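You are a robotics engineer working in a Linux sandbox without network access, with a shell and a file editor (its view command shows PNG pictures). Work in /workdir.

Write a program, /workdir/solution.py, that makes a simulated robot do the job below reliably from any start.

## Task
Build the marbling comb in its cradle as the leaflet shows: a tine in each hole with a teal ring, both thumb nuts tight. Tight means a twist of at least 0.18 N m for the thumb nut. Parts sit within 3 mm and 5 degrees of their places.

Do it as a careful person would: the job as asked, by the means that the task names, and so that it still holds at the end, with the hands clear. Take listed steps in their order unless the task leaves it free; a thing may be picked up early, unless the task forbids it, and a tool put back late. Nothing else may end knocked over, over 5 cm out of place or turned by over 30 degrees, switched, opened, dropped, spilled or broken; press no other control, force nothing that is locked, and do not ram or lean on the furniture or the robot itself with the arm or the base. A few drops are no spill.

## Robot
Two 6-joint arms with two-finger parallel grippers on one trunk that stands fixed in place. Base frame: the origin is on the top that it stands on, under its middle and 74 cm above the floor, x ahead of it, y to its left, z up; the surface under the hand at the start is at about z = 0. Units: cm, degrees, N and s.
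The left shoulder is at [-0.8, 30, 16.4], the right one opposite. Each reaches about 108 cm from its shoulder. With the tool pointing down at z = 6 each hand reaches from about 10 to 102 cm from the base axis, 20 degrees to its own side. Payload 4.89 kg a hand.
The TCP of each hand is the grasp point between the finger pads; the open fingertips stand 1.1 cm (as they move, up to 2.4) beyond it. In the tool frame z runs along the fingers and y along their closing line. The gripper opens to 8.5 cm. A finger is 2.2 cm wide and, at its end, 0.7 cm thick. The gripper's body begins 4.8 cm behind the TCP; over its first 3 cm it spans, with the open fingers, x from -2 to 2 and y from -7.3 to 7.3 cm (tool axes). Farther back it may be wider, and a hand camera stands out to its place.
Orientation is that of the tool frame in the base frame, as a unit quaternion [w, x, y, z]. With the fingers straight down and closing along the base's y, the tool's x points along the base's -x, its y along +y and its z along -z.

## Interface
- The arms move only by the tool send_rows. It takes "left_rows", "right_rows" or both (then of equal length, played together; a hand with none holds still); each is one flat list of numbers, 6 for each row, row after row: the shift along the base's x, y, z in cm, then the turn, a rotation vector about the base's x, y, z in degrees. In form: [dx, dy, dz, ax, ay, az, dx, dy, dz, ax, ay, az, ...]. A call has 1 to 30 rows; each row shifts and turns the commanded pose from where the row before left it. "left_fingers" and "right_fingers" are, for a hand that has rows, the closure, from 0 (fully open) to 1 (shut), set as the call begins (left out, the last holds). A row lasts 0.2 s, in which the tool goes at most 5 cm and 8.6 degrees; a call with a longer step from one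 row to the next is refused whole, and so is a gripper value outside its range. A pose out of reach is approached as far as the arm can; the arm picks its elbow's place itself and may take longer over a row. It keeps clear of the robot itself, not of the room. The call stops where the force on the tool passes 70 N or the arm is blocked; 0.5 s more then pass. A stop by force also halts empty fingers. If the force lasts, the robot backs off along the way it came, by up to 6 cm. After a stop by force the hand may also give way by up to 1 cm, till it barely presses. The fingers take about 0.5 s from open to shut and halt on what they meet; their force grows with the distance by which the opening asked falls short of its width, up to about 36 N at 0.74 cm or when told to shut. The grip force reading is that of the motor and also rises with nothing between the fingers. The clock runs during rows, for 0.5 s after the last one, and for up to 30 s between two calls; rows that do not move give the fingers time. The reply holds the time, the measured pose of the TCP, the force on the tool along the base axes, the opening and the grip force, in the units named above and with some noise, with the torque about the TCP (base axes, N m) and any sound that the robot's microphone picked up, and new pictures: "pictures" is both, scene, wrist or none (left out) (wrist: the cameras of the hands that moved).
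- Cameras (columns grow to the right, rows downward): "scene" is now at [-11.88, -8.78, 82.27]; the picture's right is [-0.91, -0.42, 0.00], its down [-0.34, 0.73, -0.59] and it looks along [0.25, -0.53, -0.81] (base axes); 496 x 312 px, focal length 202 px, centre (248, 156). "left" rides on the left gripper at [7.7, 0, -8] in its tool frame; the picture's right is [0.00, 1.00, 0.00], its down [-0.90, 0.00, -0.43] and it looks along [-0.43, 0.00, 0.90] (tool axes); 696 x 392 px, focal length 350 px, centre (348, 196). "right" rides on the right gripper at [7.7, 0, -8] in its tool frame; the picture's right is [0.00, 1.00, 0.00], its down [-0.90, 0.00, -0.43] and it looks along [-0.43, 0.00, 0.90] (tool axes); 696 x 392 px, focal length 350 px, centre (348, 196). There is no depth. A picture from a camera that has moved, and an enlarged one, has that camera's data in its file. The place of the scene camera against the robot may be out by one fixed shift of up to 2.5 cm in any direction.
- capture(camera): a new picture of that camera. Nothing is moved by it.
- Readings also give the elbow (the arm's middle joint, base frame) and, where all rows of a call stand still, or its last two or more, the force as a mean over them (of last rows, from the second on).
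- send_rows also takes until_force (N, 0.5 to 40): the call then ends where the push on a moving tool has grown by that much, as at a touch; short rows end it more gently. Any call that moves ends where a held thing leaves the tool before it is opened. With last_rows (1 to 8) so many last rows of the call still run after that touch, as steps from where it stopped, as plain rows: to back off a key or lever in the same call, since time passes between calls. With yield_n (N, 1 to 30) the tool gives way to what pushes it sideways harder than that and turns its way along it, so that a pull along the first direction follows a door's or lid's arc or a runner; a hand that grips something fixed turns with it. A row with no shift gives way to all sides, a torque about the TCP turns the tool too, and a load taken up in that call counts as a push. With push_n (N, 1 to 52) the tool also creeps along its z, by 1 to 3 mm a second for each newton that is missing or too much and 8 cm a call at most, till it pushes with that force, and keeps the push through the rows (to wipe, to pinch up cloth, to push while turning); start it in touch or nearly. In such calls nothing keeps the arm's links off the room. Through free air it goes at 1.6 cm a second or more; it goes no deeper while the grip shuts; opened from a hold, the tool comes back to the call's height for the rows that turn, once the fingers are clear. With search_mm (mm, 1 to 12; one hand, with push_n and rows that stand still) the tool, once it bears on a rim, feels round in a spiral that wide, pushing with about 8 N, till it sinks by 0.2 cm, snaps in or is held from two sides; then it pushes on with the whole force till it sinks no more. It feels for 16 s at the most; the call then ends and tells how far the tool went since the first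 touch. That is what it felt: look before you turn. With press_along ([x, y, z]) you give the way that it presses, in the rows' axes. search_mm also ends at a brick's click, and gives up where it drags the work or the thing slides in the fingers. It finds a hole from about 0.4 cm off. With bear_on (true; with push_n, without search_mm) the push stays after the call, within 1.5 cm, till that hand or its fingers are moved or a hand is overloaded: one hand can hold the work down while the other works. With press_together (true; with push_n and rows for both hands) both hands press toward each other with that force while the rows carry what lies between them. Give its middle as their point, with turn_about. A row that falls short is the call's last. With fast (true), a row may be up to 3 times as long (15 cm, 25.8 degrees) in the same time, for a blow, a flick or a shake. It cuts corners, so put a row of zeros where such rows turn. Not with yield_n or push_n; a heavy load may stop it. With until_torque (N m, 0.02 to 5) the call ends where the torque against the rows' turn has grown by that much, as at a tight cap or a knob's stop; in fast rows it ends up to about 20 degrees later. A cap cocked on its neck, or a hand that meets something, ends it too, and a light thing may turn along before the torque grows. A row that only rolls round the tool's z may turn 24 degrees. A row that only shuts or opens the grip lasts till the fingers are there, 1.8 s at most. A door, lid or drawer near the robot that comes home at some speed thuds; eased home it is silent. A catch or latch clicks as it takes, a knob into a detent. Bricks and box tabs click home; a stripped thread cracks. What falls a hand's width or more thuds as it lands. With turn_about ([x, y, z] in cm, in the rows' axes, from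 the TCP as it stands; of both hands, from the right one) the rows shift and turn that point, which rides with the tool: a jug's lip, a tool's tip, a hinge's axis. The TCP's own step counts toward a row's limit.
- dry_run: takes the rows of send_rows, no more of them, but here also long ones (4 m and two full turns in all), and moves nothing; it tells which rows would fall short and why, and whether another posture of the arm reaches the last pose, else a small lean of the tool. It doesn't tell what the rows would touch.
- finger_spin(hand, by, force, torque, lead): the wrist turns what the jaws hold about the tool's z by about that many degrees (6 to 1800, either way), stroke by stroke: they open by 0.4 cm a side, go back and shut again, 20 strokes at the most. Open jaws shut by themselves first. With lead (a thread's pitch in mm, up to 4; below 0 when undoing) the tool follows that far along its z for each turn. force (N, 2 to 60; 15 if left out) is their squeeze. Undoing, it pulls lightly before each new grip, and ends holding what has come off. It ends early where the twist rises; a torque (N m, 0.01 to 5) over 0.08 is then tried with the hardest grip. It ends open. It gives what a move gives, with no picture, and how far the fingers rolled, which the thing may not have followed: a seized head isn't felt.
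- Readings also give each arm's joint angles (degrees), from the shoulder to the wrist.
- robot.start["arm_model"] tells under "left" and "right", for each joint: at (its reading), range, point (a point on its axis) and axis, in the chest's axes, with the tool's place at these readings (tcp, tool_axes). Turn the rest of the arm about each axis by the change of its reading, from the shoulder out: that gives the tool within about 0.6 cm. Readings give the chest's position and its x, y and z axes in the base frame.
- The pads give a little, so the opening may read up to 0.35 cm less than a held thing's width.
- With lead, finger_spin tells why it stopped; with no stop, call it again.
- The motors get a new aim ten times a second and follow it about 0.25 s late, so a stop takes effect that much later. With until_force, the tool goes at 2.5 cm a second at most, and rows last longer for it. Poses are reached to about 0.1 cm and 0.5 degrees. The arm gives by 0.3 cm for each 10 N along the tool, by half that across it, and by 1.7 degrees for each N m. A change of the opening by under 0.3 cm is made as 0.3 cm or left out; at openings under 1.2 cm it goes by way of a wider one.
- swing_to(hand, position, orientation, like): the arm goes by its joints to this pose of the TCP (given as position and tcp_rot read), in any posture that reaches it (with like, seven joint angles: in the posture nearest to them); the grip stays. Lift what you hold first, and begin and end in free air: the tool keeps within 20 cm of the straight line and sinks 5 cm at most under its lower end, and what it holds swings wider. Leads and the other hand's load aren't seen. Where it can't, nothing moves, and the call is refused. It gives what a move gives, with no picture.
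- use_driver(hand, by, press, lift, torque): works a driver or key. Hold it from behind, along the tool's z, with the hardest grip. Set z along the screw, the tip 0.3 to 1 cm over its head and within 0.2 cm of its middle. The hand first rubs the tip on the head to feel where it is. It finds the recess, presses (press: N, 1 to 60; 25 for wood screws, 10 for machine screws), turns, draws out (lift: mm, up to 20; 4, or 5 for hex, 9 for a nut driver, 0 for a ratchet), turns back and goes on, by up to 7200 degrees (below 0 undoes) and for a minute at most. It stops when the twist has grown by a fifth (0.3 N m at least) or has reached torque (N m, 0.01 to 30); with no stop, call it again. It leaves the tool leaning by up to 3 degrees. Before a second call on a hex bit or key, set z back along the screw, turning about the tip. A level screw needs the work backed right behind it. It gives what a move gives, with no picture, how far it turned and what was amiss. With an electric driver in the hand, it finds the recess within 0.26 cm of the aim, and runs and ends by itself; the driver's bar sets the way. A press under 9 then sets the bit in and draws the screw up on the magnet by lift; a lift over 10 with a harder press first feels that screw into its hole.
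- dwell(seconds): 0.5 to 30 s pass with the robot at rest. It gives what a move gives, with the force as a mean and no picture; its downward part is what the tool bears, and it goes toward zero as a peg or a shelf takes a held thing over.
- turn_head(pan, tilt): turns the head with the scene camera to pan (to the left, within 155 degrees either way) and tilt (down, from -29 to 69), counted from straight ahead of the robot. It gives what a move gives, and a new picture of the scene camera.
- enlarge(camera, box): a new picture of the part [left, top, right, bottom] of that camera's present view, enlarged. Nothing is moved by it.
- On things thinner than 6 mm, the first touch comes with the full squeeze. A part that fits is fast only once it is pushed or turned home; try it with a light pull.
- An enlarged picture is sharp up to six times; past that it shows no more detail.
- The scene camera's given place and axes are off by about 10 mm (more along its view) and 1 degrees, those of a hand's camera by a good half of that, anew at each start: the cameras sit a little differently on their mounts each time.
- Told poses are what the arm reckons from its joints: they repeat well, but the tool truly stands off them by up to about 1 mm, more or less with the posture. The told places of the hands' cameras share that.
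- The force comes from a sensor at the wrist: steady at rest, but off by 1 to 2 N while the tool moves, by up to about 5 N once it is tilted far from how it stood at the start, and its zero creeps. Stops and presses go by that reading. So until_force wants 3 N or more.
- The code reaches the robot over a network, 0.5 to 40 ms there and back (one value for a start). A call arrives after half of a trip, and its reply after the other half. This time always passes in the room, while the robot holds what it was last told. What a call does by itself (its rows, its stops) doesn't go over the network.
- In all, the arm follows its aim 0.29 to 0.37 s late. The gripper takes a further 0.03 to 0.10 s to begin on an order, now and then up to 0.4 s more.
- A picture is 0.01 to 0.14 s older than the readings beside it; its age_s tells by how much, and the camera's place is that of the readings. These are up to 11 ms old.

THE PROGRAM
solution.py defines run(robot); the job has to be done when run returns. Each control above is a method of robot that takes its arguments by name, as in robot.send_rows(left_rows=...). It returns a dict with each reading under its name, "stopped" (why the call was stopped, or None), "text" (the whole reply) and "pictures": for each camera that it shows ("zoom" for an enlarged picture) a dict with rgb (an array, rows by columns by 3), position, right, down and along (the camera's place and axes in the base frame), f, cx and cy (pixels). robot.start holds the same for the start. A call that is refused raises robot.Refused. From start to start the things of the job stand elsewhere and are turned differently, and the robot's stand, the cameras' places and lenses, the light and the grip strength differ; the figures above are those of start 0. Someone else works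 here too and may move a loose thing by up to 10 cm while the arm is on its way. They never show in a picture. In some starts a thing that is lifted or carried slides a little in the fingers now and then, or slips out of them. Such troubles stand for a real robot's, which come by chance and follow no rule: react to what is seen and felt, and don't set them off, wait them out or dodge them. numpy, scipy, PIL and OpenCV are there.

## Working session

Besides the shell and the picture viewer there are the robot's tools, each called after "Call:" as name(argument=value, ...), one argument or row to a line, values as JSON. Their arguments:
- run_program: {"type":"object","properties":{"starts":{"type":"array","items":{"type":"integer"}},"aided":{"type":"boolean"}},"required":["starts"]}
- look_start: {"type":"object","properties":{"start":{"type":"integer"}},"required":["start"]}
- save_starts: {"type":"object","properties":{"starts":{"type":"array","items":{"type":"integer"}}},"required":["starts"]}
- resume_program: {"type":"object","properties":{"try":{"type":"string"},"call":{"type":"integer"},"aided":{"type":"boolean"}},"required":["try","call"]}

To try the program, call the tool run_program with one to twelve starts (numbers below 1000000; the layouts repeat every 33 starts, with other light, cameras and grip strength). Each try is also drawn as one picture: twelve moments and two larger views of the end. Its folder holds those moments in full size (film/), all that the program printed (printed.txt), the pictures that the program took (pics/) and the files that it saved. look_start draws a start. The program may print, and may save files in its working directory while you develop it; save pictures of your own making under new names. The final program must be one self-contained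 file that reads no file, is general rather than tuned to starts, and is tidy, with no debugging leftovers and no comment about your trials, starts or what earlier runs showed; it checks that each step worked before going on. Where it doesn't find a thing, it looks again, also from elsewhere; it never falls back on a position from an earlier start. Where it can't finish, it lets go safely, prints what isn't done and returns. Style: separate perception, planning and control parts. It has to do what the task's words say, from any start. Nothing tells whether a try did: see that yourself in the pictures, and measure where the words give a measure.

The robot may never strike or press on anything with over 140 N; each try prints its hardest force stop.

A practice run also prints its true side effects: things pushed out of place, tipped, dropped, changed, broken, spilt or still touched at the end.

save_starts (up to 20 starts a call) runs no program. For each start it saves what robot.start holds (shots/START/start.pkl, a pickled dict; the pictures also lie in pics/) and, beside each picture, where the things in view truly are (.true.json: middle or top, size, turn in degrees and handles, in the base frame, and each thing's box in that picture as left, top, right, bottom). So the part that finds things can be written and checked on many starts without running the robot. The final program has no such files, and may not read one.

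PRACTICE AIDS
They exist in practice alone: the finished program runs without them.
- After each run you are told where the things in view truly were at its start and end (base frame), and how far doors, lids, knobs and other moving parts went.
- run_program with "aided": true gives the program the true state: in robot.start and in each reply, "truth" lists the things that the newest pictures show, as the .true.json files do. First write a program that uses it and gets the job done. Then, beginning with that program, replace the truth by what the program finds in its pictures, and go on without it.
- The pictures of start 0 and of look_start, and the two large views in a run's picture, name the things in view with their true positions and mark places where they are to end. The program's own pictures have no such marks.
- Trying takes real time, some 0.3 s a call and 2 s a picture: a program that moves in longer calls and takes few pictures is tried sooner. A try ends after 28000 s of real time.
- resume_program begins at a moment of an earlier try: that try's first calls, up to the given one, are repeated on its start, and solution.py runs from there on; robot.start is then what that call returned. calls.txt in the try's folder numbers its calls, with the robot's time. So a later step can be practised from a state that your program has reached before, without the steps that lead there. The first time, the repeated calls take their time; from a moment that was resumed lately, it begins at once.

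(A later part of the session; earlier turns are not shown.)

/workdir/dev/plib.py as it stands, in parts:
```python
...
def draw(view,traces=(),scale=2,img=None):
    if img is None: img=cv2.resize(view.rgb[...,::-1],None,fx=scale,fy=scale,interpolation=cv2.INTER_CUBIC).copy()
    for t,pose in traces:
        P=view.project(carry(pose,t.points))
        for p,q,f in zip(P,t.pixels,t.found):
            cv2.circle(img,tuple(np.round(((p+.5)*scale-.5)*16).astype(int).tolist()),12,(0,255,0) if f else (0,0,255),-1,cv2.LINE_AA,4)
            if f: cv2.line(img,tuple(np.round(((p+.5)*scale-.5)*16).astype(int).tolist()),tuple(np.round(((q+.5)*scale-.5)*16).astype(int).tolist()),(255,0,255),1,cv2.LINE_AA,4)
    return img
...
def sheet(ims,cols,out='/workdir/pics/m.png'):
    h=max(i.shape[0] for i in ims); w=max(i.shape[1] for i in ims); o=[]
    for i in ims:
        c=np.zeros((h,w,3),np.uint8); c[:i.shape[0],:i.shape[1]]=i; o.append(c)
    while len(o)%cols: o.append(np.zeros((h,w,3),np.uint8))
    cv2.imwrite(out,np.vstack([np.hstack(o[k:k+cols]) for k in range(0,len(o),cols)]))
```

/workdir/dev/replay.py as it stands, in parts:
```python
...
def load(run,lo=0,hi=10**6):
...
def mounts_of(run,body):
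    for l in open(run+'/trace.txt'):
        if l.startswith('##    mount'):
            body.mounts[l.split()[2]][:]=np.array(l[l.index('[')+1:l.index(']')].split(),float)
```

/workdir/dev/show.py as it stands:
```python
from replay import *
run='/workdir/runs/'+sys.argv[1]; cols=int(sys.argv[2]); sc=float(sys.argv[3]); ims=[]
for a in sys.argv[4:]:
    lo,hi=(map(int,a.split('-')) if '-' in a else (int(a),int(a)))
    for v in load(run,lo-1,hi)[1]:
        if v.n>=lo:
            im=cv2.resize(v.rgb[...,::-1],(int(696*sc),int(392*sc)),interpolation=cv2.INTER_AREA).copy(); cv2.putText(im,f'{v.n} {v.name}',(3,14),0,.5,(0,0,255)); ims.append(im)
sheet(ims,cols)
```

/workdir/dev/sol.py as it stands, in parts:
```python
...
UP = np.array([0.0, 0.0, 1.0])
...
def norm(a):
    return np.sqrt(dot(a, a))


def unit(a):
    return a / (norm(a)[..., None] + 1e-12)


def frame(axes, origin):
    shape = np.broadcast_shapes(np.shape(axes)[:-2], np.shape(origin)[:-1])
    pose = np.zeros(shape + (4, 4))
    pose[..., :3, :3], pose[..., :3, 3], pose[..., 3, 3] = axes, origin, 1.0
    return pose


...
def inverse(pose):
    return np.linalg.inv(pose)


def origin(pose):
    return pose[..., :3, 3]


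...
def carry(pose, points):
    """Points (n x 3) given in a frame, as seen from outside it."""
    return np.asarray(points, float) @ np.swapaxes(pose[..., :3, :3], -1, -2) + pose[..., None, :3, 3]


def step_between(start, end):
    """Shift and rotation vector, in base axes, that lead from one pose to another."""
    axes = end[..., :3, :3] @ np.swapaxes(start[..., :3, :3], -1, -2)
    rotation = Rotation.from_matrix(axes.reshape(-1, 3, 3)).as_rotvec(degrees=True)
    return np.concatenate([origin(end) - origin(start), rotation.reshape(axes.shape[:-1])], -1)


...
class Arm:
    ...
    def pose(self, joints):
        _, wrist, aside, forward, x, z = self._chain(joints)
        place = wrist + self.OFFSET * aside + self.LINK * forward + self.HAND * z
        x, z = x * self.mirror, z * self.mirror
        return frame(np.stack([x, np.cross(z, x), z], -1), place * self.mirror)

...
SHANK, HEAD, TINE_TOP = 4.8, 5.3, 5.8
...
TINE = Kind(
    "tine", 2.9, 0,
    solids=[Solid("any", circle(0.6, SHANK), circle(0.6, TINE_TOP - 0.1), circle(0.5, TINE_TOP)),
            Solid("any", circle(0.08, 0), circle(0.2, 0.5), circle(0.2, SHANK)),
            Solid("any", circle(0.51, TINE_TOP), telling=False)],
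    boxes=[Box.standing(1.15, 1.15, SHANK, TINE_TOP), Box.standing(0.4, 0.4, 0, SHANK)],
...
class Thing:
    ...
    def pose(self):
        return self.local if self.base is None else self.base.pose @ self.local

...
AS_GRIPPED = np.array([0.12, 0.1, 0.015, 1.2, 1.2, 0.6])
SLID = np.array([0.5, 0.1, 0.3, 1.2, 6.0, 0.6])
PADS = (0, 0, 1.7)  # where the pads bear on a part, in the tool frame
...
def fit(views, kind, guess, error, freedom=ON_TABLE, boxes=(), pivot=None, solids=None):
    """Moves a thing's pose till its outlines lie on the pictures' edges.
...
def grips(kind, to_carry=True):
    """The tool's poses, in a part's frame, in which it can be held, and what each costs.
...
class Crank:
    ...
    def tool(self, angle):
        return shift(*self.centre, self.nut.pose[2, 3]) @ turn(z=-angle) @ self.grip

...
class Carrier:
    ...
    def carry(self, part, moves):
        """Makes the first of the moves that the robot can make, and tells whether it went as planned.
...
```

```bash
cd /workdir/runs; for s in 109 111; do echo == $s; grep -E "^## +(steps|wound|holds|idle|nut|seated)|screw" 036_start$s/trace.txt | tail -60 | cut -c1-200; done
```

```text
== 109
##    seated 1.0 0.82 [ 0.   -0.01  0.03 -0.11 -0.06  0.22] [ 0.04 -0.01  0.05 -0.03 -0.01  0.01]
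##    seated 0.79 0.74 [ 0.02 -0.27 -0.06  0.13  0.32 -0.05] [ 0.01 -0.27 -0.09  0.03 -0.27 -0.04]
##    seated 0.77 1.0 [ 0.03 -0.01 -0.11  0.01  0.06 -0.  ] [ 0.03 -0.01 -0.11]
##    seated 1.0 0.92 [0.05 0.02 0.04 0.11 0.06 0.  ] [0.05 0.01 0.04]
## 670 screw left 180.0 2.0
##    nut 0.92 [ 0.11  0.02  0.05 -0.04  0.    0.  ]
## 887 screw left 45.0 7.9
##    nut 1.0 [ 0.12  0.06  0.08 -0.06  0.03 -0.  ]
##    idle [-0.01 -0.04 -0.04  0.   -0.01 -0.01 -0.01  0.    0.03 -0.04 -0.01 -0.05]
##    steps [ 0.01  0.02  0.03 -0.02  0.1   0.05] [2.41, 2.41, 2.41, 2.41, 2.41, 2.41, 2.41]
##    steps [0.05 0.06 0.02 0.06 0.05 0.09] [2.41, 2.41, 2.41, 2.41, 2.41, 2.41, 2.41]
##    steps [0.03 0.   0.1  0.06 0.1  0.1 ] [2.41, 2.41, 2.41, 2.41, 2.41, 2.41, 2.41]
##    steps [0.09 0.05 0.03 0.15 0.18 0.16] [2.41, 2.41, 2.41, 2.41, 2.41, 2.41, 2.41]
##    steps [0.13 0.21 0.27 0.24 0.28 0.46] [2.44, 2.41, 2.41, 2.44, 2.44, 2.44, 2.44]
##    wound [0.36] [2.44, 2.44]
##    holds [ 0.   -0.25 -0.11]
##    wound [0.38 0.4  0.43] [2.48, 2.48, 2.48, 2.51]
## 1342 screw left 180.0 2.0
##    nut 0.98 [ 0.1   0.01  0.08 -0.05  0.02  0.  ]
##    idle [ 0.    0.   -0.01 -0.01  0.   -0.02 -0.02 -0.04 -0.01 -0.02 -0.03  0.  ]
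##    steps [ 0.11 -0.06  0.21  0.23  0.24  0.32] [2.61, 2.57, 2.48, 2.41, 2.41, 2.41, 2.41]
##    steps [0.27 0.28 0.27 0.31 0.28 0.34] [2.44, 2.44, 2.44, 2.44, 2.44, 2.44, 2.44]
##    steps [0.36 0.31 0.33 0.31 0.27 0.16] [2.44, 2.44, 2.48, 2.51, 2.57, 2.61, 2.57]
##    wound [0.02 0.09 0.37 0.38 0.32] [2.57, 2.51, 2.41, 2.44, 2.48, 2.57]
##    holds [ 0.   -0.12 -0.04  0.05  0.1  -0.19 -0.23]
##    steps [ 0.05 -0.14  0.3   0.38  0.32  0.33] [2.61, 2.57, 2.48, 2.41, 2.48, 2.51, 2.57]
##    steps [ 0.25  0.1  -0.02  0.17  0.48  0.33] [2.57, 2.61, 2.57, 2.51, 2.41, 2.44, 2.51]
##    seated 0.24 0.64 [-0.01 -0.12 -0.04  0.12 -4.58 -0.18] [-0.04 -0.12 -0.07  0.02 -0.12 -0.02]
##    seated 0.88 1.0 [-0.01 -0.01  0.01 -0.14  0.05 -0.  ] [-0.01 -0.01  0.01]
##    seated 0.86 1.0 [-0.02 -0.01 -0.    0.19 -0.15 -0.  ] [-0.02 -0.01 -0.  ]
##    seated 0.99 0.9 [ 0.02 -0.05 -0.08  0.13 -0.32 -0.53] [-0.07 -0.05 -0.1   0.11 -0.05 -0.05]
== 111
##    seated 1.0 0.85 [-0.02  0.01  0.01 -0.15 -0.09 -0.07] [-0.03  0.01  0.04 -0.01  0.01 -0.01]
##    seated 0.92 0.8 [ 0.08 -0.07 -0.09 -0.33  0.21 -0.26] [ 0.04 -0.07 -0.03  0.13 -0.08 -0.14]
##    seated 0.75 0.97 [-0.01 -0.06 -0.19  0.03 -0.05  0.  ] [-0.01 -0.06 -0.19]
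##    seated 0.97 0.94 [-0.02  0.07  0.03 -0.02 -0.05  0.  ] [-0.02  0.07  0.03]
## 613 screw left 180.0 2.0
##    nut 0.92 [ 0.04  0.06  0.03 -0.08 -0.02  0.  ]
## 824 screw left 45.0 7.9
##    nut 1.0 [ 0.04  0.07  0.07 -0.03  0.01  0.  ]
##    idle [-0.06 -0.06 -0.06 -0.12 -0.03 -0.13 -0.07 -0.1  -0.03 -0.07 -0.05  0.02]
##    steps [ 0.02 -0.    0.01  0.03  0.02 -0.01] [2.39, 2.39, 2.39, 2.39, 2.39, 2.39, 2.39]
##    steps [0.04 0.   0.06 0.06 0.02 0.04] [2.39, 2.39, 2.39, 2.39, 2.39, 2.39, 2.39]
##    steps [-0.02  0.   -0.01  0.03  0.    0.01] [2.39, 2.39, 2.39, 2.39, 2.39, 2.39, 2.39]
##    steps [0.05 0.01 0.07 0.03 0.07 0.08] [2.39, 2.39, 2.39, 2.39, 2.39, 2.39, 2.39]
##    steps [0.11 0.09 0.14 0.27 0.19 0.28] [2.44, 2.44, 2.44, 2.44, 2.44, 2.44, 2.44]
##    steps [ 0.29  0.25  0.22  0.19  0.05 -0.09] [2.44, 2.44, 2.52, 2.56, 2.6, 2.56, 2.48]
##    steps [ 0.25  0.24  0.22  0.22  0.16 -0.02] [2.48, 2.39, 2.48, 2.56, 2.6, 2.56, 2.52]
##    holds [ 0.   -0.17 -0.18]
##    steps [0.19 0.25 0.23 0.14 0.15 0.04] [2.48, 2.39, 2.48, 2.56, 2.6, 2.6, 2.52]
##    steps [-0.1   0.24  0.22  0.21  0.11 -0.01] [2.52, 2.44, 2.44, 2.52, 2.56, 2.6, 2.56]
## 1304 screw left 180.0 2.0
##    nut 0.95 [ 0.07 -0.02  0.06 -0.06 -0.03 -0.  ]
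##    idle [-0.02  0.01 -0.    0.03  0.03  0.01  0.02 -0.    0.02  0.02 -0.01 -0.01]
##    steps [0.24 0.27 0.32 0.23 0.23 0.17] [2.39, 2.39, 2.44, 2.44, 2.48, 2.56, 2.6]
##    steps [ 0.08  0.04 -0.01  0.25  0.25  0.15] [2.6, 2.56, 2.52, 2.44, 2.44, 2.52, 2.56]
##    holds [ 0.   -0.04  0.    0.1  -0.17 -0.23]
##    steps [ 0.11  0.04 -0.02  0.29  0.23  0.2 ] [2.6, 2.6, 2.52, 2.44, 2.44, 2.52, 2.56]
##    steps [ 0.17  0.06 -0.07  0.26  0.26  0.26] [2.56, 2.6, 2.56, 2.48, 2.39, 2.48, 2.56]
##    seated 0.31 0.66 [-0.03 -0.09 -0.01 -0.34 -6.37  0.38] [ 0.03 -0.09  0.04 -0.09 -0.09 -0.07]
##    seated 0.91 1.0 [-0.04 -0.05  0.01 -0.02 -0.07 -0.  ] [-0.04 -0.05  0.01]
##    seated 0.91 1.0 [-0.04 -0.02  0.04  0.15 -0.08 -0.  ] [-0.04 -0.02  0.04]
##    seated 0.63 0.67 [ 0.05  0.01 -0.06  0.89  4.28  0.74] [ 0.17  0.02 -0.21 -0.06  0.01  0.09]
```

```bash
cd /workdir/runs; grep -n "^##" 036_start100/trace.txt | sed -n 1,400p | grep -E "carry|Trying|lowered|held" | tail -120 | head -70 | cut -c1-170; ls 036_start100 | head -20
```

```text
372:##    held 0.95 0.82 [-0.02  0.    0.01 -0.07 -0.13  0.05]
378:##    lowered 0.0 0.0 0.07 [-0.6 -0.1  0.3]
387:## 401 carry tine left 3.5 [ 30.4 -29.4   0.1] [ 21.4 -48.5   1.4]
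399:##    held 0.92 0.88 [-0.72 -0.21  0.67  1.77 -5.14 -1.17]
404:##    held 0.85 0.88 [ 0.05 -0.05 -0.02  0.62  0.27 -0.33]
411:##    held 0.95 0.9 [ 0.05 -0.   -0.02  0.14  0.4  -0.06]
417:##    lowered 0.0 0.0 3.69 [-0.9 -0.1  0.2]
424:##    held 0.91 0.82 [ 0.    0.06  0.   -0.46  0.02  0.26]
429:##    lowered 0.16 0.0 3.66 [-0.5 -0.6  0.2]
435:##    held 0.93 0.82 [-0.04  0.02  0.02 -0.11 -0.18  0.05]
440:##    lowered -0.16 0.0 3.66 [-0.4 -0.3  0.8]
447:##    held 0.93 0.83 [-0.01  0.01  0.   -0.06 -0.04  0.03]
453:##    lowered 0.0 0.16 3.66 [0. 0. 0.]
460:##    held 0.82 0.82 [ 0.04  0.03 -0.02 -0.37  0.2   0.22]
466:##    lowered 0.0 -0.16 3.65 [-0.2 -0.5  1. ]
473:##    held 0.8 0.82 [-0.    0.02  0.   -0.16  0.16  0.1 ]
479:##    lowered 0.32 0.0 3.68 [-0.4 -1.   0.8]
486:##    held 0.92 0.87 [ 0.06  0.01 -0.02 -0.31  0.46  0.19]
492:##    lowered -0.32 0.0 3.71 [-0.4 -0.7  0.9]
499:##    held 0.9 0.86 [-0.05  0.02  0.03 -0.17 -0.01  0.1 ]
505:##    lowered 0.16 0.16 3.68 [-0.8 -0.8  0.6]
512:##    held 0.93 0.83 [ 0.    0.02 -0.    0.07  0.08 -0.04]
518:##    lowered -0.16 -0.16 3.67 [-1.2 -0.1  1.1]
525:##    held 0.92 0.88 [ 0.03  0.01 -0.01 -0.31  0.34  0.19]
531:##    lowered 0.16 -0.16 3.65 [ 0.1 -1.4  0.4]
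538:##    held 0.95 0.83 [-0.02  0.01  0.01  0.15  0.12 -0.08]
544:##    lowered -0.16 0.16 3.64 [-0.7 -0.1  0.8]
551:##    held 0.92 0.88 [ 0.06  0.03 -0.02 -0.01  0.61  0.02]
557:##    lowered 0.48 0.0 3.62 [-0.5 -0.1  0.4]
564:##    held 0.89 0.86 [-0.03 -0.01  0.02 -0.14  0.24  0.09]
569:##    lowered -0.48 0.0 3.62 [-0.3 -0.2  1. ]
571:## Trying again, as the tine does not go into its place.
574:##    held 0.93 0.85 [ 0.02  0.01 -0.   -0.16  0.36  0.1 ]
579:##    held 0.92 0.86 [ 0.    0.01 -0.   -0.17  0.15  0.11]
586:##    held 0.94 0.88 [ 0.06  0.01 -0.03  0.31  0.38 -0.19]
592:##    lowered 0.0 0.0 2.1 [0.6 0.3 0.8]
599:##    held 0.94 0.89 [-0.02 -0.04  0.01 -0.43 -0.04  0.27]
604:##    lowered 0.16 0.0 2.1 [-0.2  0.1  0.9]
609:##    held 0.95 0.88 [ 0.03  0.03 -0.01 -0.03  0.18  0.02]
615:##    lowered -0.16 0.0 2.1 [0.3 0.2 0.8]
622:##    held 0.94 0.89 [-0.03  0.03  0.01 -0.19 -0.1   0.12]
628:##    lowered 0.0 0.16 2.1 [0.3 0.6 1.3]
635:##    held 0.94 0.87 [-0.01  0.    0.    0.03 -0.03 -0.02]
641:##    lowered 0.0 -0.16 2.05 [0.2 0.3 1.3]
648:##    held 0.93 0.86 [ 0.01 -0.   -0.01  0.06  0.07 -0.04]
654:##    lowered 0.32 0.0 2.12 [1.2 0.1 1.3]
661:##    held 0.93 0.88 [-0.01 -0.    0.   -0.11 -0.03  0.07]
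667:##    lowered -0.32 0.0 2.09 [0.1 0.1 1.2]
674:##    held 0.93 0.87 [ 0.08  0.02 -0.04  0.15  0.43 -0.1 ]
680:##    lowered 0.16 0.16 2.13 [0.8 0.5 0.2]
685:##    held 0.93 0.88 [-0.   -0.02 -0.   -0.24 -0.01  0.15]
691:##    lowered -0.16 -0.16 2.12 [0.5 0.4 0.3]
698:##    held 0.93 0.88 [-0.04  0.02  0.02 -0.09 -0.2   0.06]
704:##    lowered 0.16 -0.16 2.1 [0.5 0.1 0.4]
711:##    held 0.93 0.85 [ 0.03  0.01 -0.02  0.08  0.11 -0.05]
717:##    lowered -0.16 0.16 2.12 [0.6 0.2 0.6]
724:##    held 0.95 0.88 [ 0.08 -0.03 -0.04 -0.05  0.35  0.03]
730:##    lowered 0.48 0.0 2.13 [0.2 0.  0.9]
737:##    held 0.93 0.86 [-0.07  0.04  0.03  0.24 -0.3  -0.15]
743:##    lowered -0.48 0.0 2.08 [0.6 0.3 0.6]
745:## Trying elsewhere, as the tine does not go into its place.
748:##    held 0.93 0.88 [-0.02 -0.01  0.01 -0.32 -0.05  0.21]
753:##    held 0.95 0.88 [ 0.   -0.01 -0.    0.07  0.09 -0.05]
760:##    held 0.93 0.89 [ 0.08  0.01 -0.04 -0.04  0.52  0.02]
766:##    lowered 0.0 0.0 2.09 [0.7 0.8 1.2]
773:##    held 0.93 0.88 [-0.04  0.03  0.02  0.33 -0.15 -0.22]
779:##    lowered 0.16 0.0 2.08 [0.1 0.  0.6]
786:##    held 0.94 0.88 [ 0.02 -0.02 -0.01 -0.31  0.24  0.21]
792:##    lowered -0.16 0.0 2.11 [0.6 0.3 0.7]
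799:##    held 0.92 0.88 [-0.03  0.    0.01 -0.1  -0.15  0.07]
calls.txt
film
film.png
pics
printed.txt
snaps.pkl
solution.py
states.pkl
trace.txt
```

```bash
cd /workdir/runs; sed -n 385,420p 036_start100/trace.txt | cut -c1-230; cd /workdir/dev; python3 show.py 036_start100 2 1 283-302
```

```text
278 393.4 dry_run
279 400.8 send_rows l n28 d[9.66 19.31 -8.24 -9.11 120.17 131.1]  p[31.05 -16.19 8.47] F[-0.6 0.6 -1.0] T[-0.18 -0.03 0.14] o2.36 g0.2 
## 401 carry tine left 3.5 [ 30.4 -29.4   0.1] [ 21.4 -48.5   1.4]
280 400.8 capture
281 402.8 send_rows l n5 d[-0.2 -2.95 -2.66 0.22 -0.17 -0.25]  p[30.84 -19.16 5.82] F[-1.0 1.1 -0.3] T[-0.17 -0.06 0.19] o2.36 g0.0 
282 402.8 capture
283 406.0 send_rows l n6 d[-0.13 -3.79 -3.26 0.21 -0.17 -3.24] {'until_force': 7} p[30.72 -22.91 2.54] F[-0.5 0.6 -1.0] T[-0.17 0.0 0.13] o2.36 g0.1 
284 406.9 send_rows l n1 d[-0.01 -0.04 0.02 -0.29 -0.03 0.1]  p[30.71 -22.9 2.53] F[-0.5 0.6 -0.6] T[-0.13 -0.02 0.13] o2.36 g0.1 
285 407.8 send_rows l n1 d[-0.0 -0.05 0.03 -0.09 0.35 0.18]  p[30.71 -23.03 2.6] F[0.4 0.4 -0.9] T[-0.14 0.06 0.01] o2.36 g0.0 
286 408.6 send_rows l n1 d[-0.0 0.08 -0.04 0.05 -0.35 0.23]  p[30.68 -22.92 2.58] F[-0.6 -0.1 -0.6] T[-0.06 -0.04 0.13] o2.36 g0.1 
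287 409.7 send_rows l n1 d[0.0 0.0 0.0 0.0 0.0 0.0] {'left_fingers': 1.0} p[30.67 -22.91 2.58] F[-0.1 -0.3 0.0] T[-0.04 -0.02 0.09] o1.21 g23.0 
288 412.2 send_rows l n9 d[0.0 0.0 7.44 0.0 0.0 0.0]  p[30.69 -22.93 9.99] F[-1.1 0.7 -1.1] T[-0.19 -0.08 0.18] o1.21 g22.9 
289 412.2 capture
290 412.2 enlarge
##    held 0.92 0.88 [-0.72 -0.21  0.67  1.77 -5.14 -1.17]
291 412.2 dry_run
292 419.0 send_rows l n29 d[-8.72 -23.47 6.15 2.13 -117.11 -147.87]  p[22.01 -46.37 16.11] F[-0.2 0.3 -0.7] T[-0.08 0.0 0.07] o1.21 g22.8 
293 419.0 capture
294 419.0 enlarge
##    held 0.85 0.88 [ 0.05 -0.05 -0.02  0.62  0.27 -0.33]
##    base 1.0 0.28 [ 0.03 -0.06 -0.03 -0.03 -0.1  -0.04]
295 420.3 send_rows l n2 d[-0.05 -0.1 -1.46 -0.27 -0.73 0.02]  p[21.97 -46.47 14.67] F[-0.2 -0.2 0.4] T[0.06 -0.03 0.06] o1.21 g22.6 
296 421.2 send_rows l n1 d[-0.01 0.0 -0.02 -0.33 -0.04 0.02]  p[21.94 -46.52 14.67] F[-0.6 0.2 -0.1] T[-0.04 -0.06 0.09] o1.21 g22.8 
297 422.1 send_rows l n1 d[0.02 0.05 -0.02 0.42 -0.06 0.01]  p[22.01 -46.46 14.67] F[-0.4 0.5 -1.0] T[-0.13 -0.03 0.09] o1.21 g23.0 
298 422.1 capture
299 422.1 enlarge
##    held 0.95 0.9 [ 0.05 -0.   -0.02  0.14  0.4  -0.06]
##    base 0.98 0.23 [ 0.   -0.01  0.01 -0.08 -0.08  0.06]
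300 423.3 send_rows l n1 d[-0.08 -0.01 -0.01 -0.53 0.21 0.06]  p[21.92 -46.41 14.66] F[-0.6 -0.4 -0.9] T[0.0 -0.05 0.08] o1.21 g22.9 
301 424.2 send_rows l n1 d[0.01 -0.06 -0.0 -0.09 -0.18 0.07]  p[21.95 -46.55 14.63] F[-0.2 -0.3 -0.7] T[-0.02 0.0 0.06] o1.21 g22.9 
302 425.1 send_rows l n1 d[-0.02 0.08 0.03 -0.16 -0.1 0.05]  p[21.86 -46.49 14.64] F[0.1 -0.5 -0.5] T[0.02 0.02 0.04] o1.21 g22.4 
303 428.6 send_rows l n28 d[0.07 0.02 -5.33 -0.09 -0.18 0.07] {'until_force': 4.0} p[21.98 -46.45 13.0] F[-0.9 -0.1 0.2] T[-0.11 -0.09 0.11] o1.15 g22.5 TOUCH
##    lowered 0.0 0.0 3.69 [-0.9 -0.1  0.2]
304 429.9 send_rows l n3 d[0.0 0.0 1.5 0.0 0.0 0.0]  p[21.99 -46.45 14.5] F[-0.6 0.1 -1.2] T[-0.11 -0.04 0.07] o1.15 g23.0 
305 430.8 send_rows l n1 d[-0.1 -0.18 0.16 0.15 0.33 -0.4]  p[21.85 -46.59 14.66] F[-0.9 -0.3 -0.4] T[0.0 -0.1 0.09] o1.15 g22.7 
306 431.7 send_rows l n1 d[0.04 -0.04 -0.0 -0.24 -0.16 0.07]  p[21.95 -46.66 14.67] F[-0.6 0.3 -0.5] T[-0.09 -0.06 0.09] o1.15 g22.6 
```

View /workdir/pics/m.png

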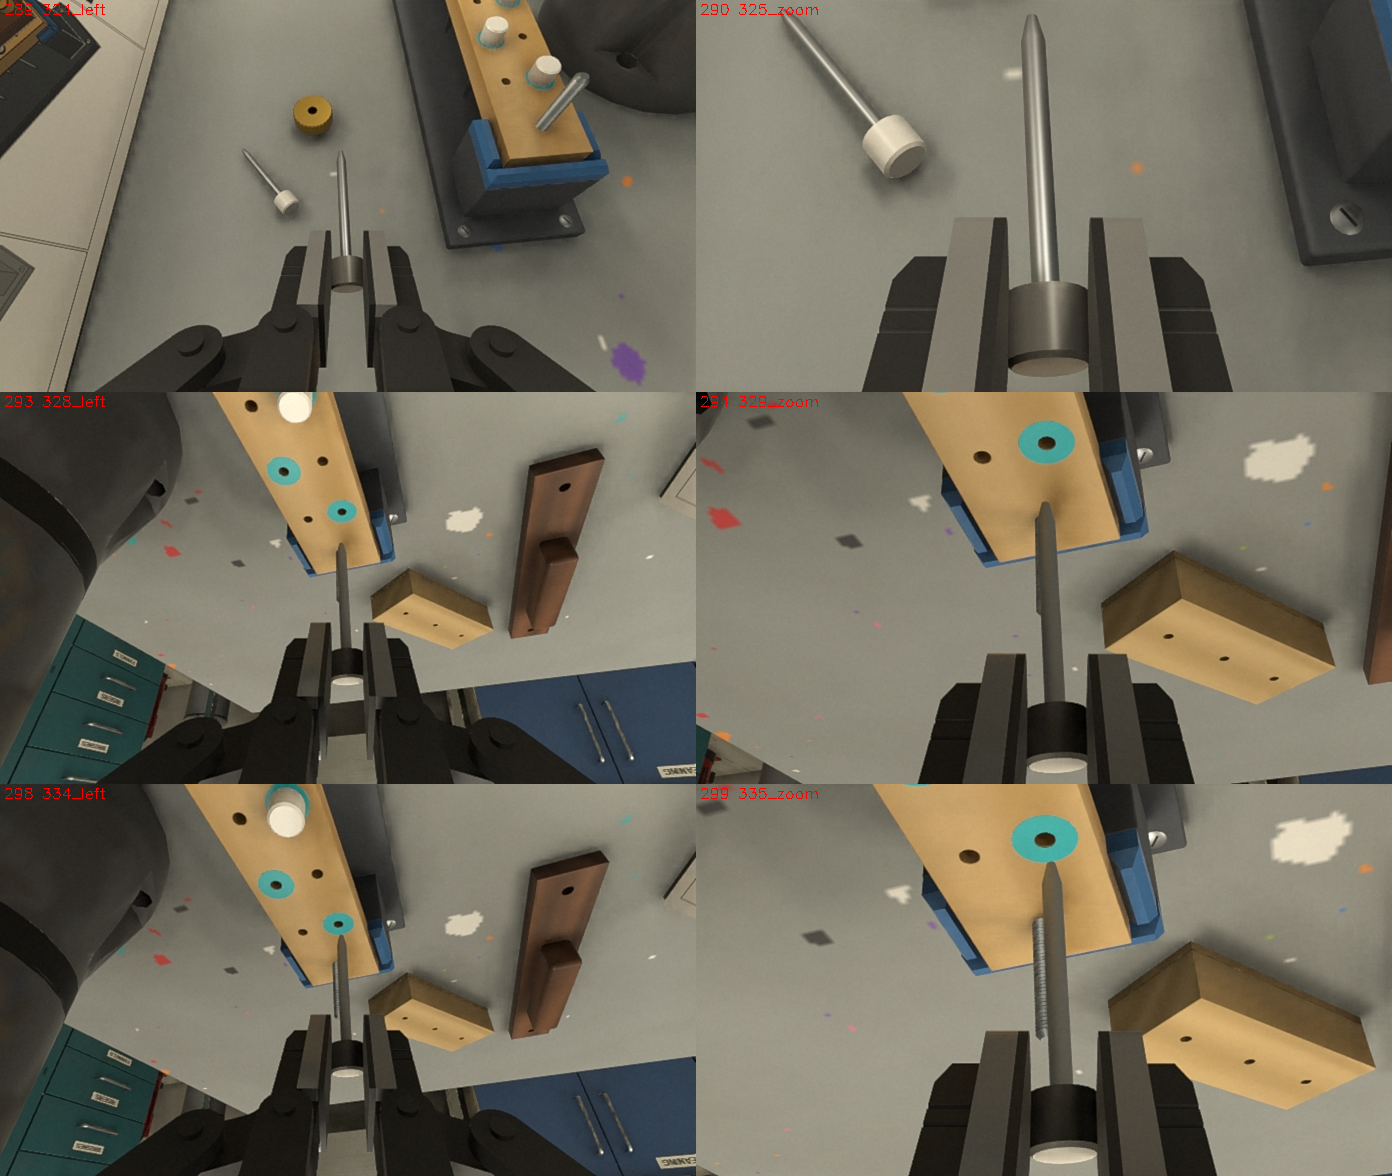

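```bash
cd /workdir/dev; cat > t40.py <<'E'
from replay import *
run='/workdir/runs/036_start100'
b,views,_=load(run,279,312); mounts_of(run,b)
for v in views:
    T=[t for t in v.state.get('truth',[]) if 'tine' in t['name'] and 'holder' not in t['name']]
    T.sort(key=lambda t:norm(np.array(t['centre'])-origin(v.tool)))
    if T: print(v.n,v.name,origin(v.tool).round(2),T[0], carry(inverse(v.tool),[T[0]['centre']]).round(2))
for g in grips(TINE)[0][-3:]: print(carry(inverse(g),[(0,0,0),(0,0,2.9),(0,0,HEAD)]).round(2).tolist())
E
python3 t40.py
```

```text
280 315_left [ 31.05 -16.19   8.47] {'name': 'comb tine', 'centre': [30.5, -26.4, 0.4], 'size': [1.2, 1.2, 5.8], 'yaw': -177.0, 'tilt': 85, 'foot_top_z': [-0.7, 1.5]} [[ 0.45  0.04 13.02]]
282 317_left [ 30.84 -19.16   5.82] {'name': 'comb tine', 'centre': [30.5, -26.4, 0.4], 'size': [1.2, 1.2, 5.8], 'yaw': -177.0, 'tilt': 85, 'foot_top_z': [-0.7, 1.5]} [[ 0.55 -0.02  9.03]]
289 324_left [ 30.69 -22.93   9.99] {'name': 'comb tine', 'centre': [30.5, -26.5, 7.8], 'size': [1.2, 1.2, 5.8], 'yaw': -178.0, 'tilt': 85, 'foot_top_z': [6.7, 8.9]} [[ 0.65 -0.17  4.14]]
290 325_zoom [ 30.69 -22.93   9.99] {'name': 'comb tine', 'centre': [30.5, -26.5, 7.8], 'size': [1.2, 1.2, 5.8], 'yaw': -178.0, 'tilt': 85, 'foot_top_z': [6.7, 8.9]} [[ 0.65 -0.17  4.14]]
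293 328_left [ 22.01 -46.37  16.11] {'name': 'comb tine', 'centre': [21.6, -47.8, 12.2], 'size': [1.2, 1.2, 5.8], 'yaw': 30.0, 'tilt': 6, 'foot_top_z': [9.2, 15.2]} [[ 0.59 -0.15  4.14]]
294 329_zoom [ 22.01 -46.37  16.11] {'name': 'comb tine', 'centre': [21.6, -47.8, 12.2], 'size': [1.2, 1.2, 5.8], 'yaw': 30.0, 'tilt': 6, 'foot_top_z': [9.2, 15.2]} [[ 0.59 -0.15  4.14]]
298 334_left [ 22.01 -46.46  14.67] {'name': 'comb tine', 'centre': [21.7, -47.9, 10.7], 'size': [1.2, 1.2, 5.8], 'yaw': 30.0, 'tilt': 6, 'foot_top_z': [7.8, 13.7]} [[ 0.63 -0.13  4.18]]
299 335_zoom [ 22.01 -46.46  14.67] {'name': 'comb tine', 'centre': [21.7, -47.9, 10.7], 'size': [1.2, 1.2, 5.8], 'yaw': 30.0, 'tilt': 6, 'foot_top_z': [7.8, 13.7]} [[ 0.63 -0.13  4.18]]
308 344_left [ 21.88 -46.61  14.7 ] {'name': 'comb tine', 'centre': [21.5, -48.0, 10.8], 'size': [1.2, 1.2, 5.8], 'yaw': 30.0, 'tilt': 6, 'foot_top_z': [7.8, 13.8]} [[ 0.69 -0.18  4.1 ]]
309 345_zoom [ 21.88 -46.61  14.7 ] {'name': 'comb tine', 'centre': [21.5, -48.0, 10.8], 'size': [1.2, 1.2, 5.8], 'yaw': 30.0, 'tilt': 6, 'foot_top_z': [7.8, 13.8]} [[ 0.69 -0.18  4.1 ]]
[[1.36, 0.0, 6.78], [0.18, 0.0, 4.13], [-0.8, 0.0, 1.94]]
[[2.21, 0.0, 6.44], [0.58, 0.0, 4.04], [-0.76, 0.0, 2.05]]
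[[2.99, 0.0, 5.92], [0.98, 0.0, 3.84], [-0.69, 0.0, 2.11]]
```

```bash
cd /workdir/dev; cat > t40.py <<'E'
from replay import *
run='/workdir/runs/036_start100'
b,views,_=load(run,289,299); mounts_of(run,b); ims=[]
g=grips(TINE)[0][-2]; held=inverse(g)
for v in views:
    if 'zoom' not in v.name: continue
    across = unit(held[1, :3] * [1, 1, 0]); tool=v.tool
    pivot = frame(np.stack([np.cross(across, UP), across, UP], 1), carry(inverse(held), [PADS])[0])
    for err,fr in ((.25,AS_GRIPPED),(.3,SLID)):
        f=fit([v],TINE,tool@held,err,fr,pivot=pivot)
        print(v.n,round(f.shown,2),carry(inverse(tool)@f.pose,[(0,0,0),(0,0,2.9),(0,0,HEAD)]).round(2).tolist(), step_between(tool@held@pivot,f.pose@pivot).round(2))
        ims.append(draw(v,[(f.traces[0],f.pose)],2)[:,400:1000])
sheet(ims,3)
E
python3 t40.py
```

```text
290 0.7 [[2.35, 0.14, 6.37], [0.68, 0.04, 4.0], [-0.7, -0.05, 2.04]] [ 0.04 -0.02  0.06 -1.07  0.35 -2.09]
290 0.85 [[1.29, -0.19, 7.31], [-0.04, -0.11, 4.74], [-1.15, -0.05, 2.61]] [ 0.03 -0.27 -0.69  6.46 -0.84  1.6 ]
294 0.94 [[2.36, -0.31, 6.36], [0.71, -0.16, 3.98], [-0.66, -0.03, 2.01]] [-0.01  0.11 -0.01  1.61  2.62  0.29]
294 0.94 [[2.3, -0.31, 6.45], [0.64, -0.16, 4.08], [-0.74, -0.03, 2.12]] [-0.04 -0.01 -0.05  1.8   2.58  0.3 ]
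299 0.96 [[2.39, -0.28, 6.35], [0.73, -0.15, 3.97], [-0.64, -0.03, 2.01]] [-0.    0.13 -0.01  1.53  2.34  0.28]
299 0.98 [[2.3, -0.28, 6.48], [0.63, -0.15, 4.11], [-0.74, -0.03, 2.15]] [-0.04 -0.02 -0.08  1.77  2.32  0.3 ]
```

View /workdir/pics/m.png

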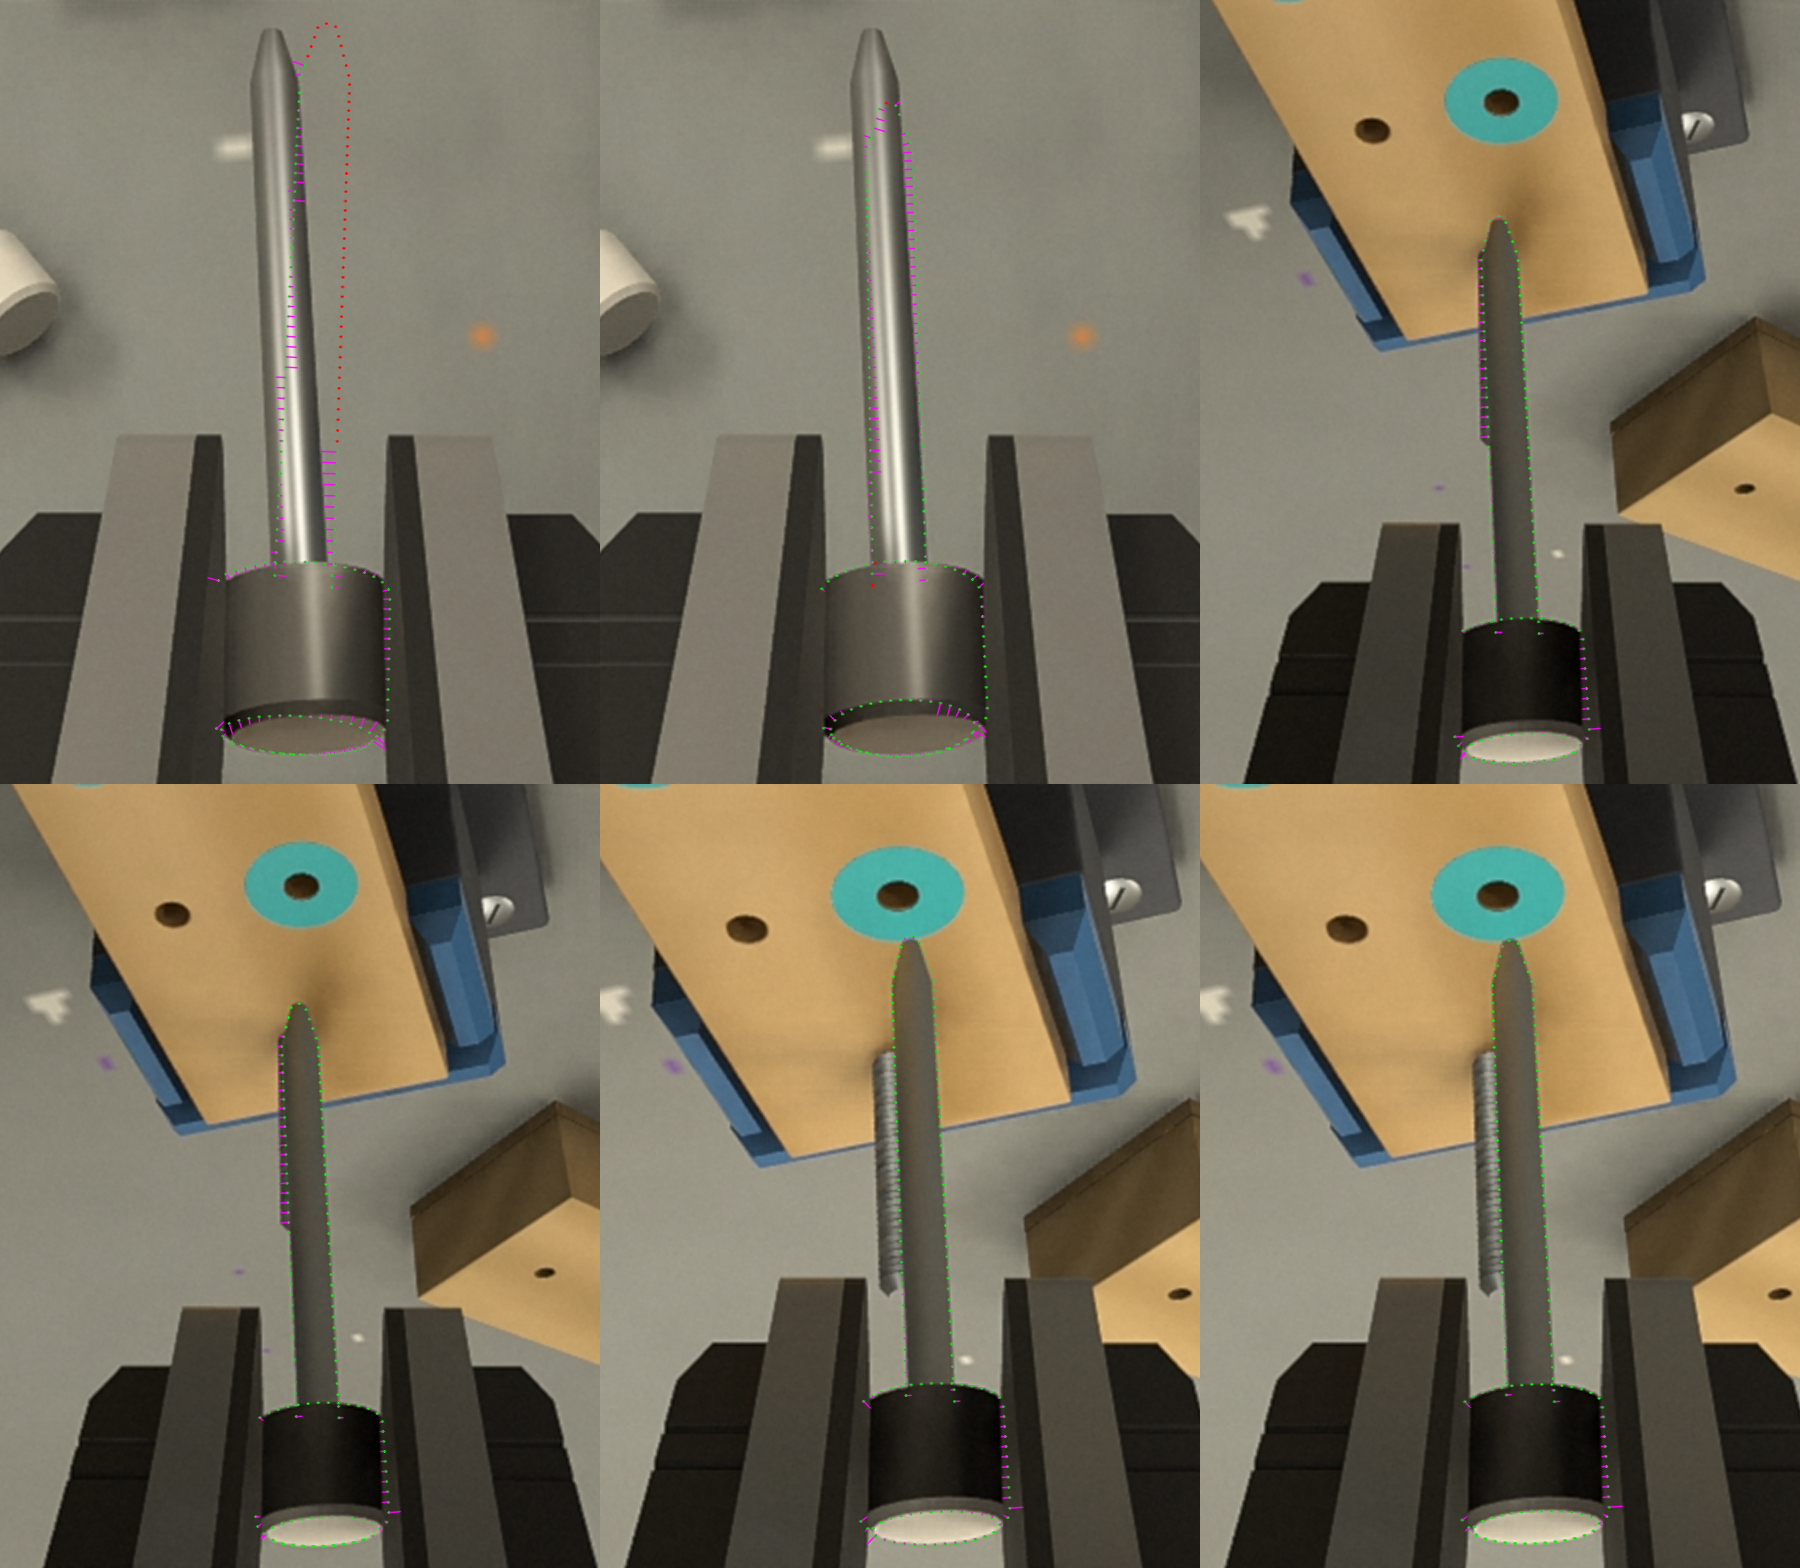

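```bash
cd /workdir/runs; grep -E "^## " 036_start115/trace.txt | grep -vE "held|base|refit|lowered|tine\?" | cut -c1-250 | tail -32; grep -E "^## " 036_start109/trace.txt | grep -vE "held|base|refit|lowered|tine\?" | cut -c1-330 | sed -n 5,22p
```

```text
##    mount right [-0.65  0.59 -1.17 -0.42  0.45 -0.24] 0.053
##    mount right [-0.62  0.6  -1.16 -0.4   0.41 -0.23] 0.048
##    mount left [-0.2   0.05 -0.33  0.57 -0.31  0.36] 0.053
##    mount left [-0.12  0.05 -0.32  0.55 -0.38  0.29] 0.043
## 80 carry handle bar right 2.6 [ 42.  -81.7   0. ] [ 38. -40.   0.]
## Trying again, as the handle bar is not where it was.
## 88 carry handle bar right 2.1 [ 33.5 -78.4   0. ] [ 38. -40.   0.]
##    lies False
##    lies [ 0.09  0.05 -0.    0.    0.   -0.24]
## 126 carry tine right 6.9 [ 12.9 -72.5   0.4] [ 30.  -39.3   0.1]
##    lies [-0.07  0.07 -0.    0.   -0.    3.  ]
## 165 carry tine right 6.5 [ 13.2 -68.4   0.4] [ 32.6 -30.6   0.1]
##    lies [-0.3 -0.1  0.   0.   0.   0. ]
## 207 carry tine right 6.6 [ 13.3 -64.4   0.4] [ 33.4 -24.6   0.1]
##    lies [-0.05  0.06 -0.    0.    0.   -3.  ]
## 248 carry spine left 3.0 [ 20.3 -20.6   0. ] [ 20.5 -41.    4.8]
##    seated 0.94 0.86 [-0.04 -0.01 -0.02 -0.23 -0.12  0.05] [-0.03 -0.01  0.02 -0.05 -0.01 -0.06]
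## 285 carry tine left 0.6 [ 31.3 -11.6   0.4] [ 21.4 -36.5   1.4]
## 320 carry tine left 0.7 [29.2 -8.2  0.4] [ 19.6 -33.5   1.4]
## 354 carry tine left 0.9 [27.1 -4.8  0.4] [ 19.6 -39.5   1.4]
## 404 carry tine left 3.5 [ 33.4 -24.6   0.1] [ 21.4 -42.5   1.4]
## 456 carry tine right 3.7 [ 32.3 -30.7   0.1] [ 19.6 -45.5   1.4]
## 496 carry tine right 3.8 [ 29.9 -39.2   0.1] [ 21.4 -48.5   1.4]
## 556 carry handle bar left 2.0 [ 38.1 -39.9  -0. ] [ 20.5 -41.    7.2]
##    seated 0.96 0.8 [ 0.   -0.28 -0.11  0.01  0.65  0.31] [ 0.06 -0.28 -0.12 -0.05 -0.28 -0.11]
## 596 carry thumb nut left 0.7 [ 30.8 -44.2   0. ] [ 20.5 -30.6   9. ]
##    seated 0.89 1.0 [-0.03  0.04 -0.04 -0.1  -0.09 -0.  ] [-0.03  0.04 -0.04]
## A step failed, as no hand can carry the thumb nut.
## A step failed, as no hand can carry the thumb nut.
## A step failed, as no hand can carry the thumb nut.
## Not done: start the nuts, tighten the nuts.
## END 642.6 cpu 67
##    mount right [-0.31  0.27 -0.56  0.25  0.17  0.13] 0.035
## 81 carry thumb nut right 2.7 [ 41.3 -75.8   0. ] [ 30. -38.   0.]
##    lies [ 0.1   0.01  0.    0.    0.   -0.  ]
## 110 carry tine right 6.5 [ 15.8 -78.2   0.4] [ 38.6 -26.6   0.1]
##    lies [ 0.03  0.1  -0.    0.   -0.    6.  ]
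## 152 carry tine right 7.5 [ 16.1 -74.1   0.4] [27.4 -9.4  0.1]
## Trying again, as the tine cannot be brought over its place.
## 179 carry tine right 7.1 [ 15.8 -78.2   0.4] [27.4 -9.4  0.1]
##    lies [ 0.03  0.16 -0.    0.   -0.    6.  ]
## 214 carry tine right 6.3 [ 16.3 -70.1   0.4] [ 15.4 -22.6   0.1]
##    lies [-0.04 -0.01 -0.    0.    0.   -0.  ]
## 250 carry spine left 3.2 [ 33.2 -29.3   0. ] [ 20.4 -41.    4.8]
##    seated 1.0 0.82 [ 0.   -0.01  0.03 -0.11 -0.06  0.22] [ 0.04 -0.01  0.05 -0.03 -0.01  0.01]
## 285 carry tine left 0.6 [ 17.2 -10.3   0.4] [ 21.3 -36.5   1.4]
## 318 carry tine left 0.7 [19.  -6.7  0.4] [ 19.5 -33.5   1.4]
## 355 carry tine left 0.8 [20.7 -3.1  0.4] [ 21.3 -42.5   1.4]
## 394 carry tine left 3.5 [ 15.4 -22.6   0.1] [ 19.5 -45.5   1.4]
## 439 carry tine left 3.7 [27.4 -9.3  0.1] [ 19.5 -39.5   1.4]
```

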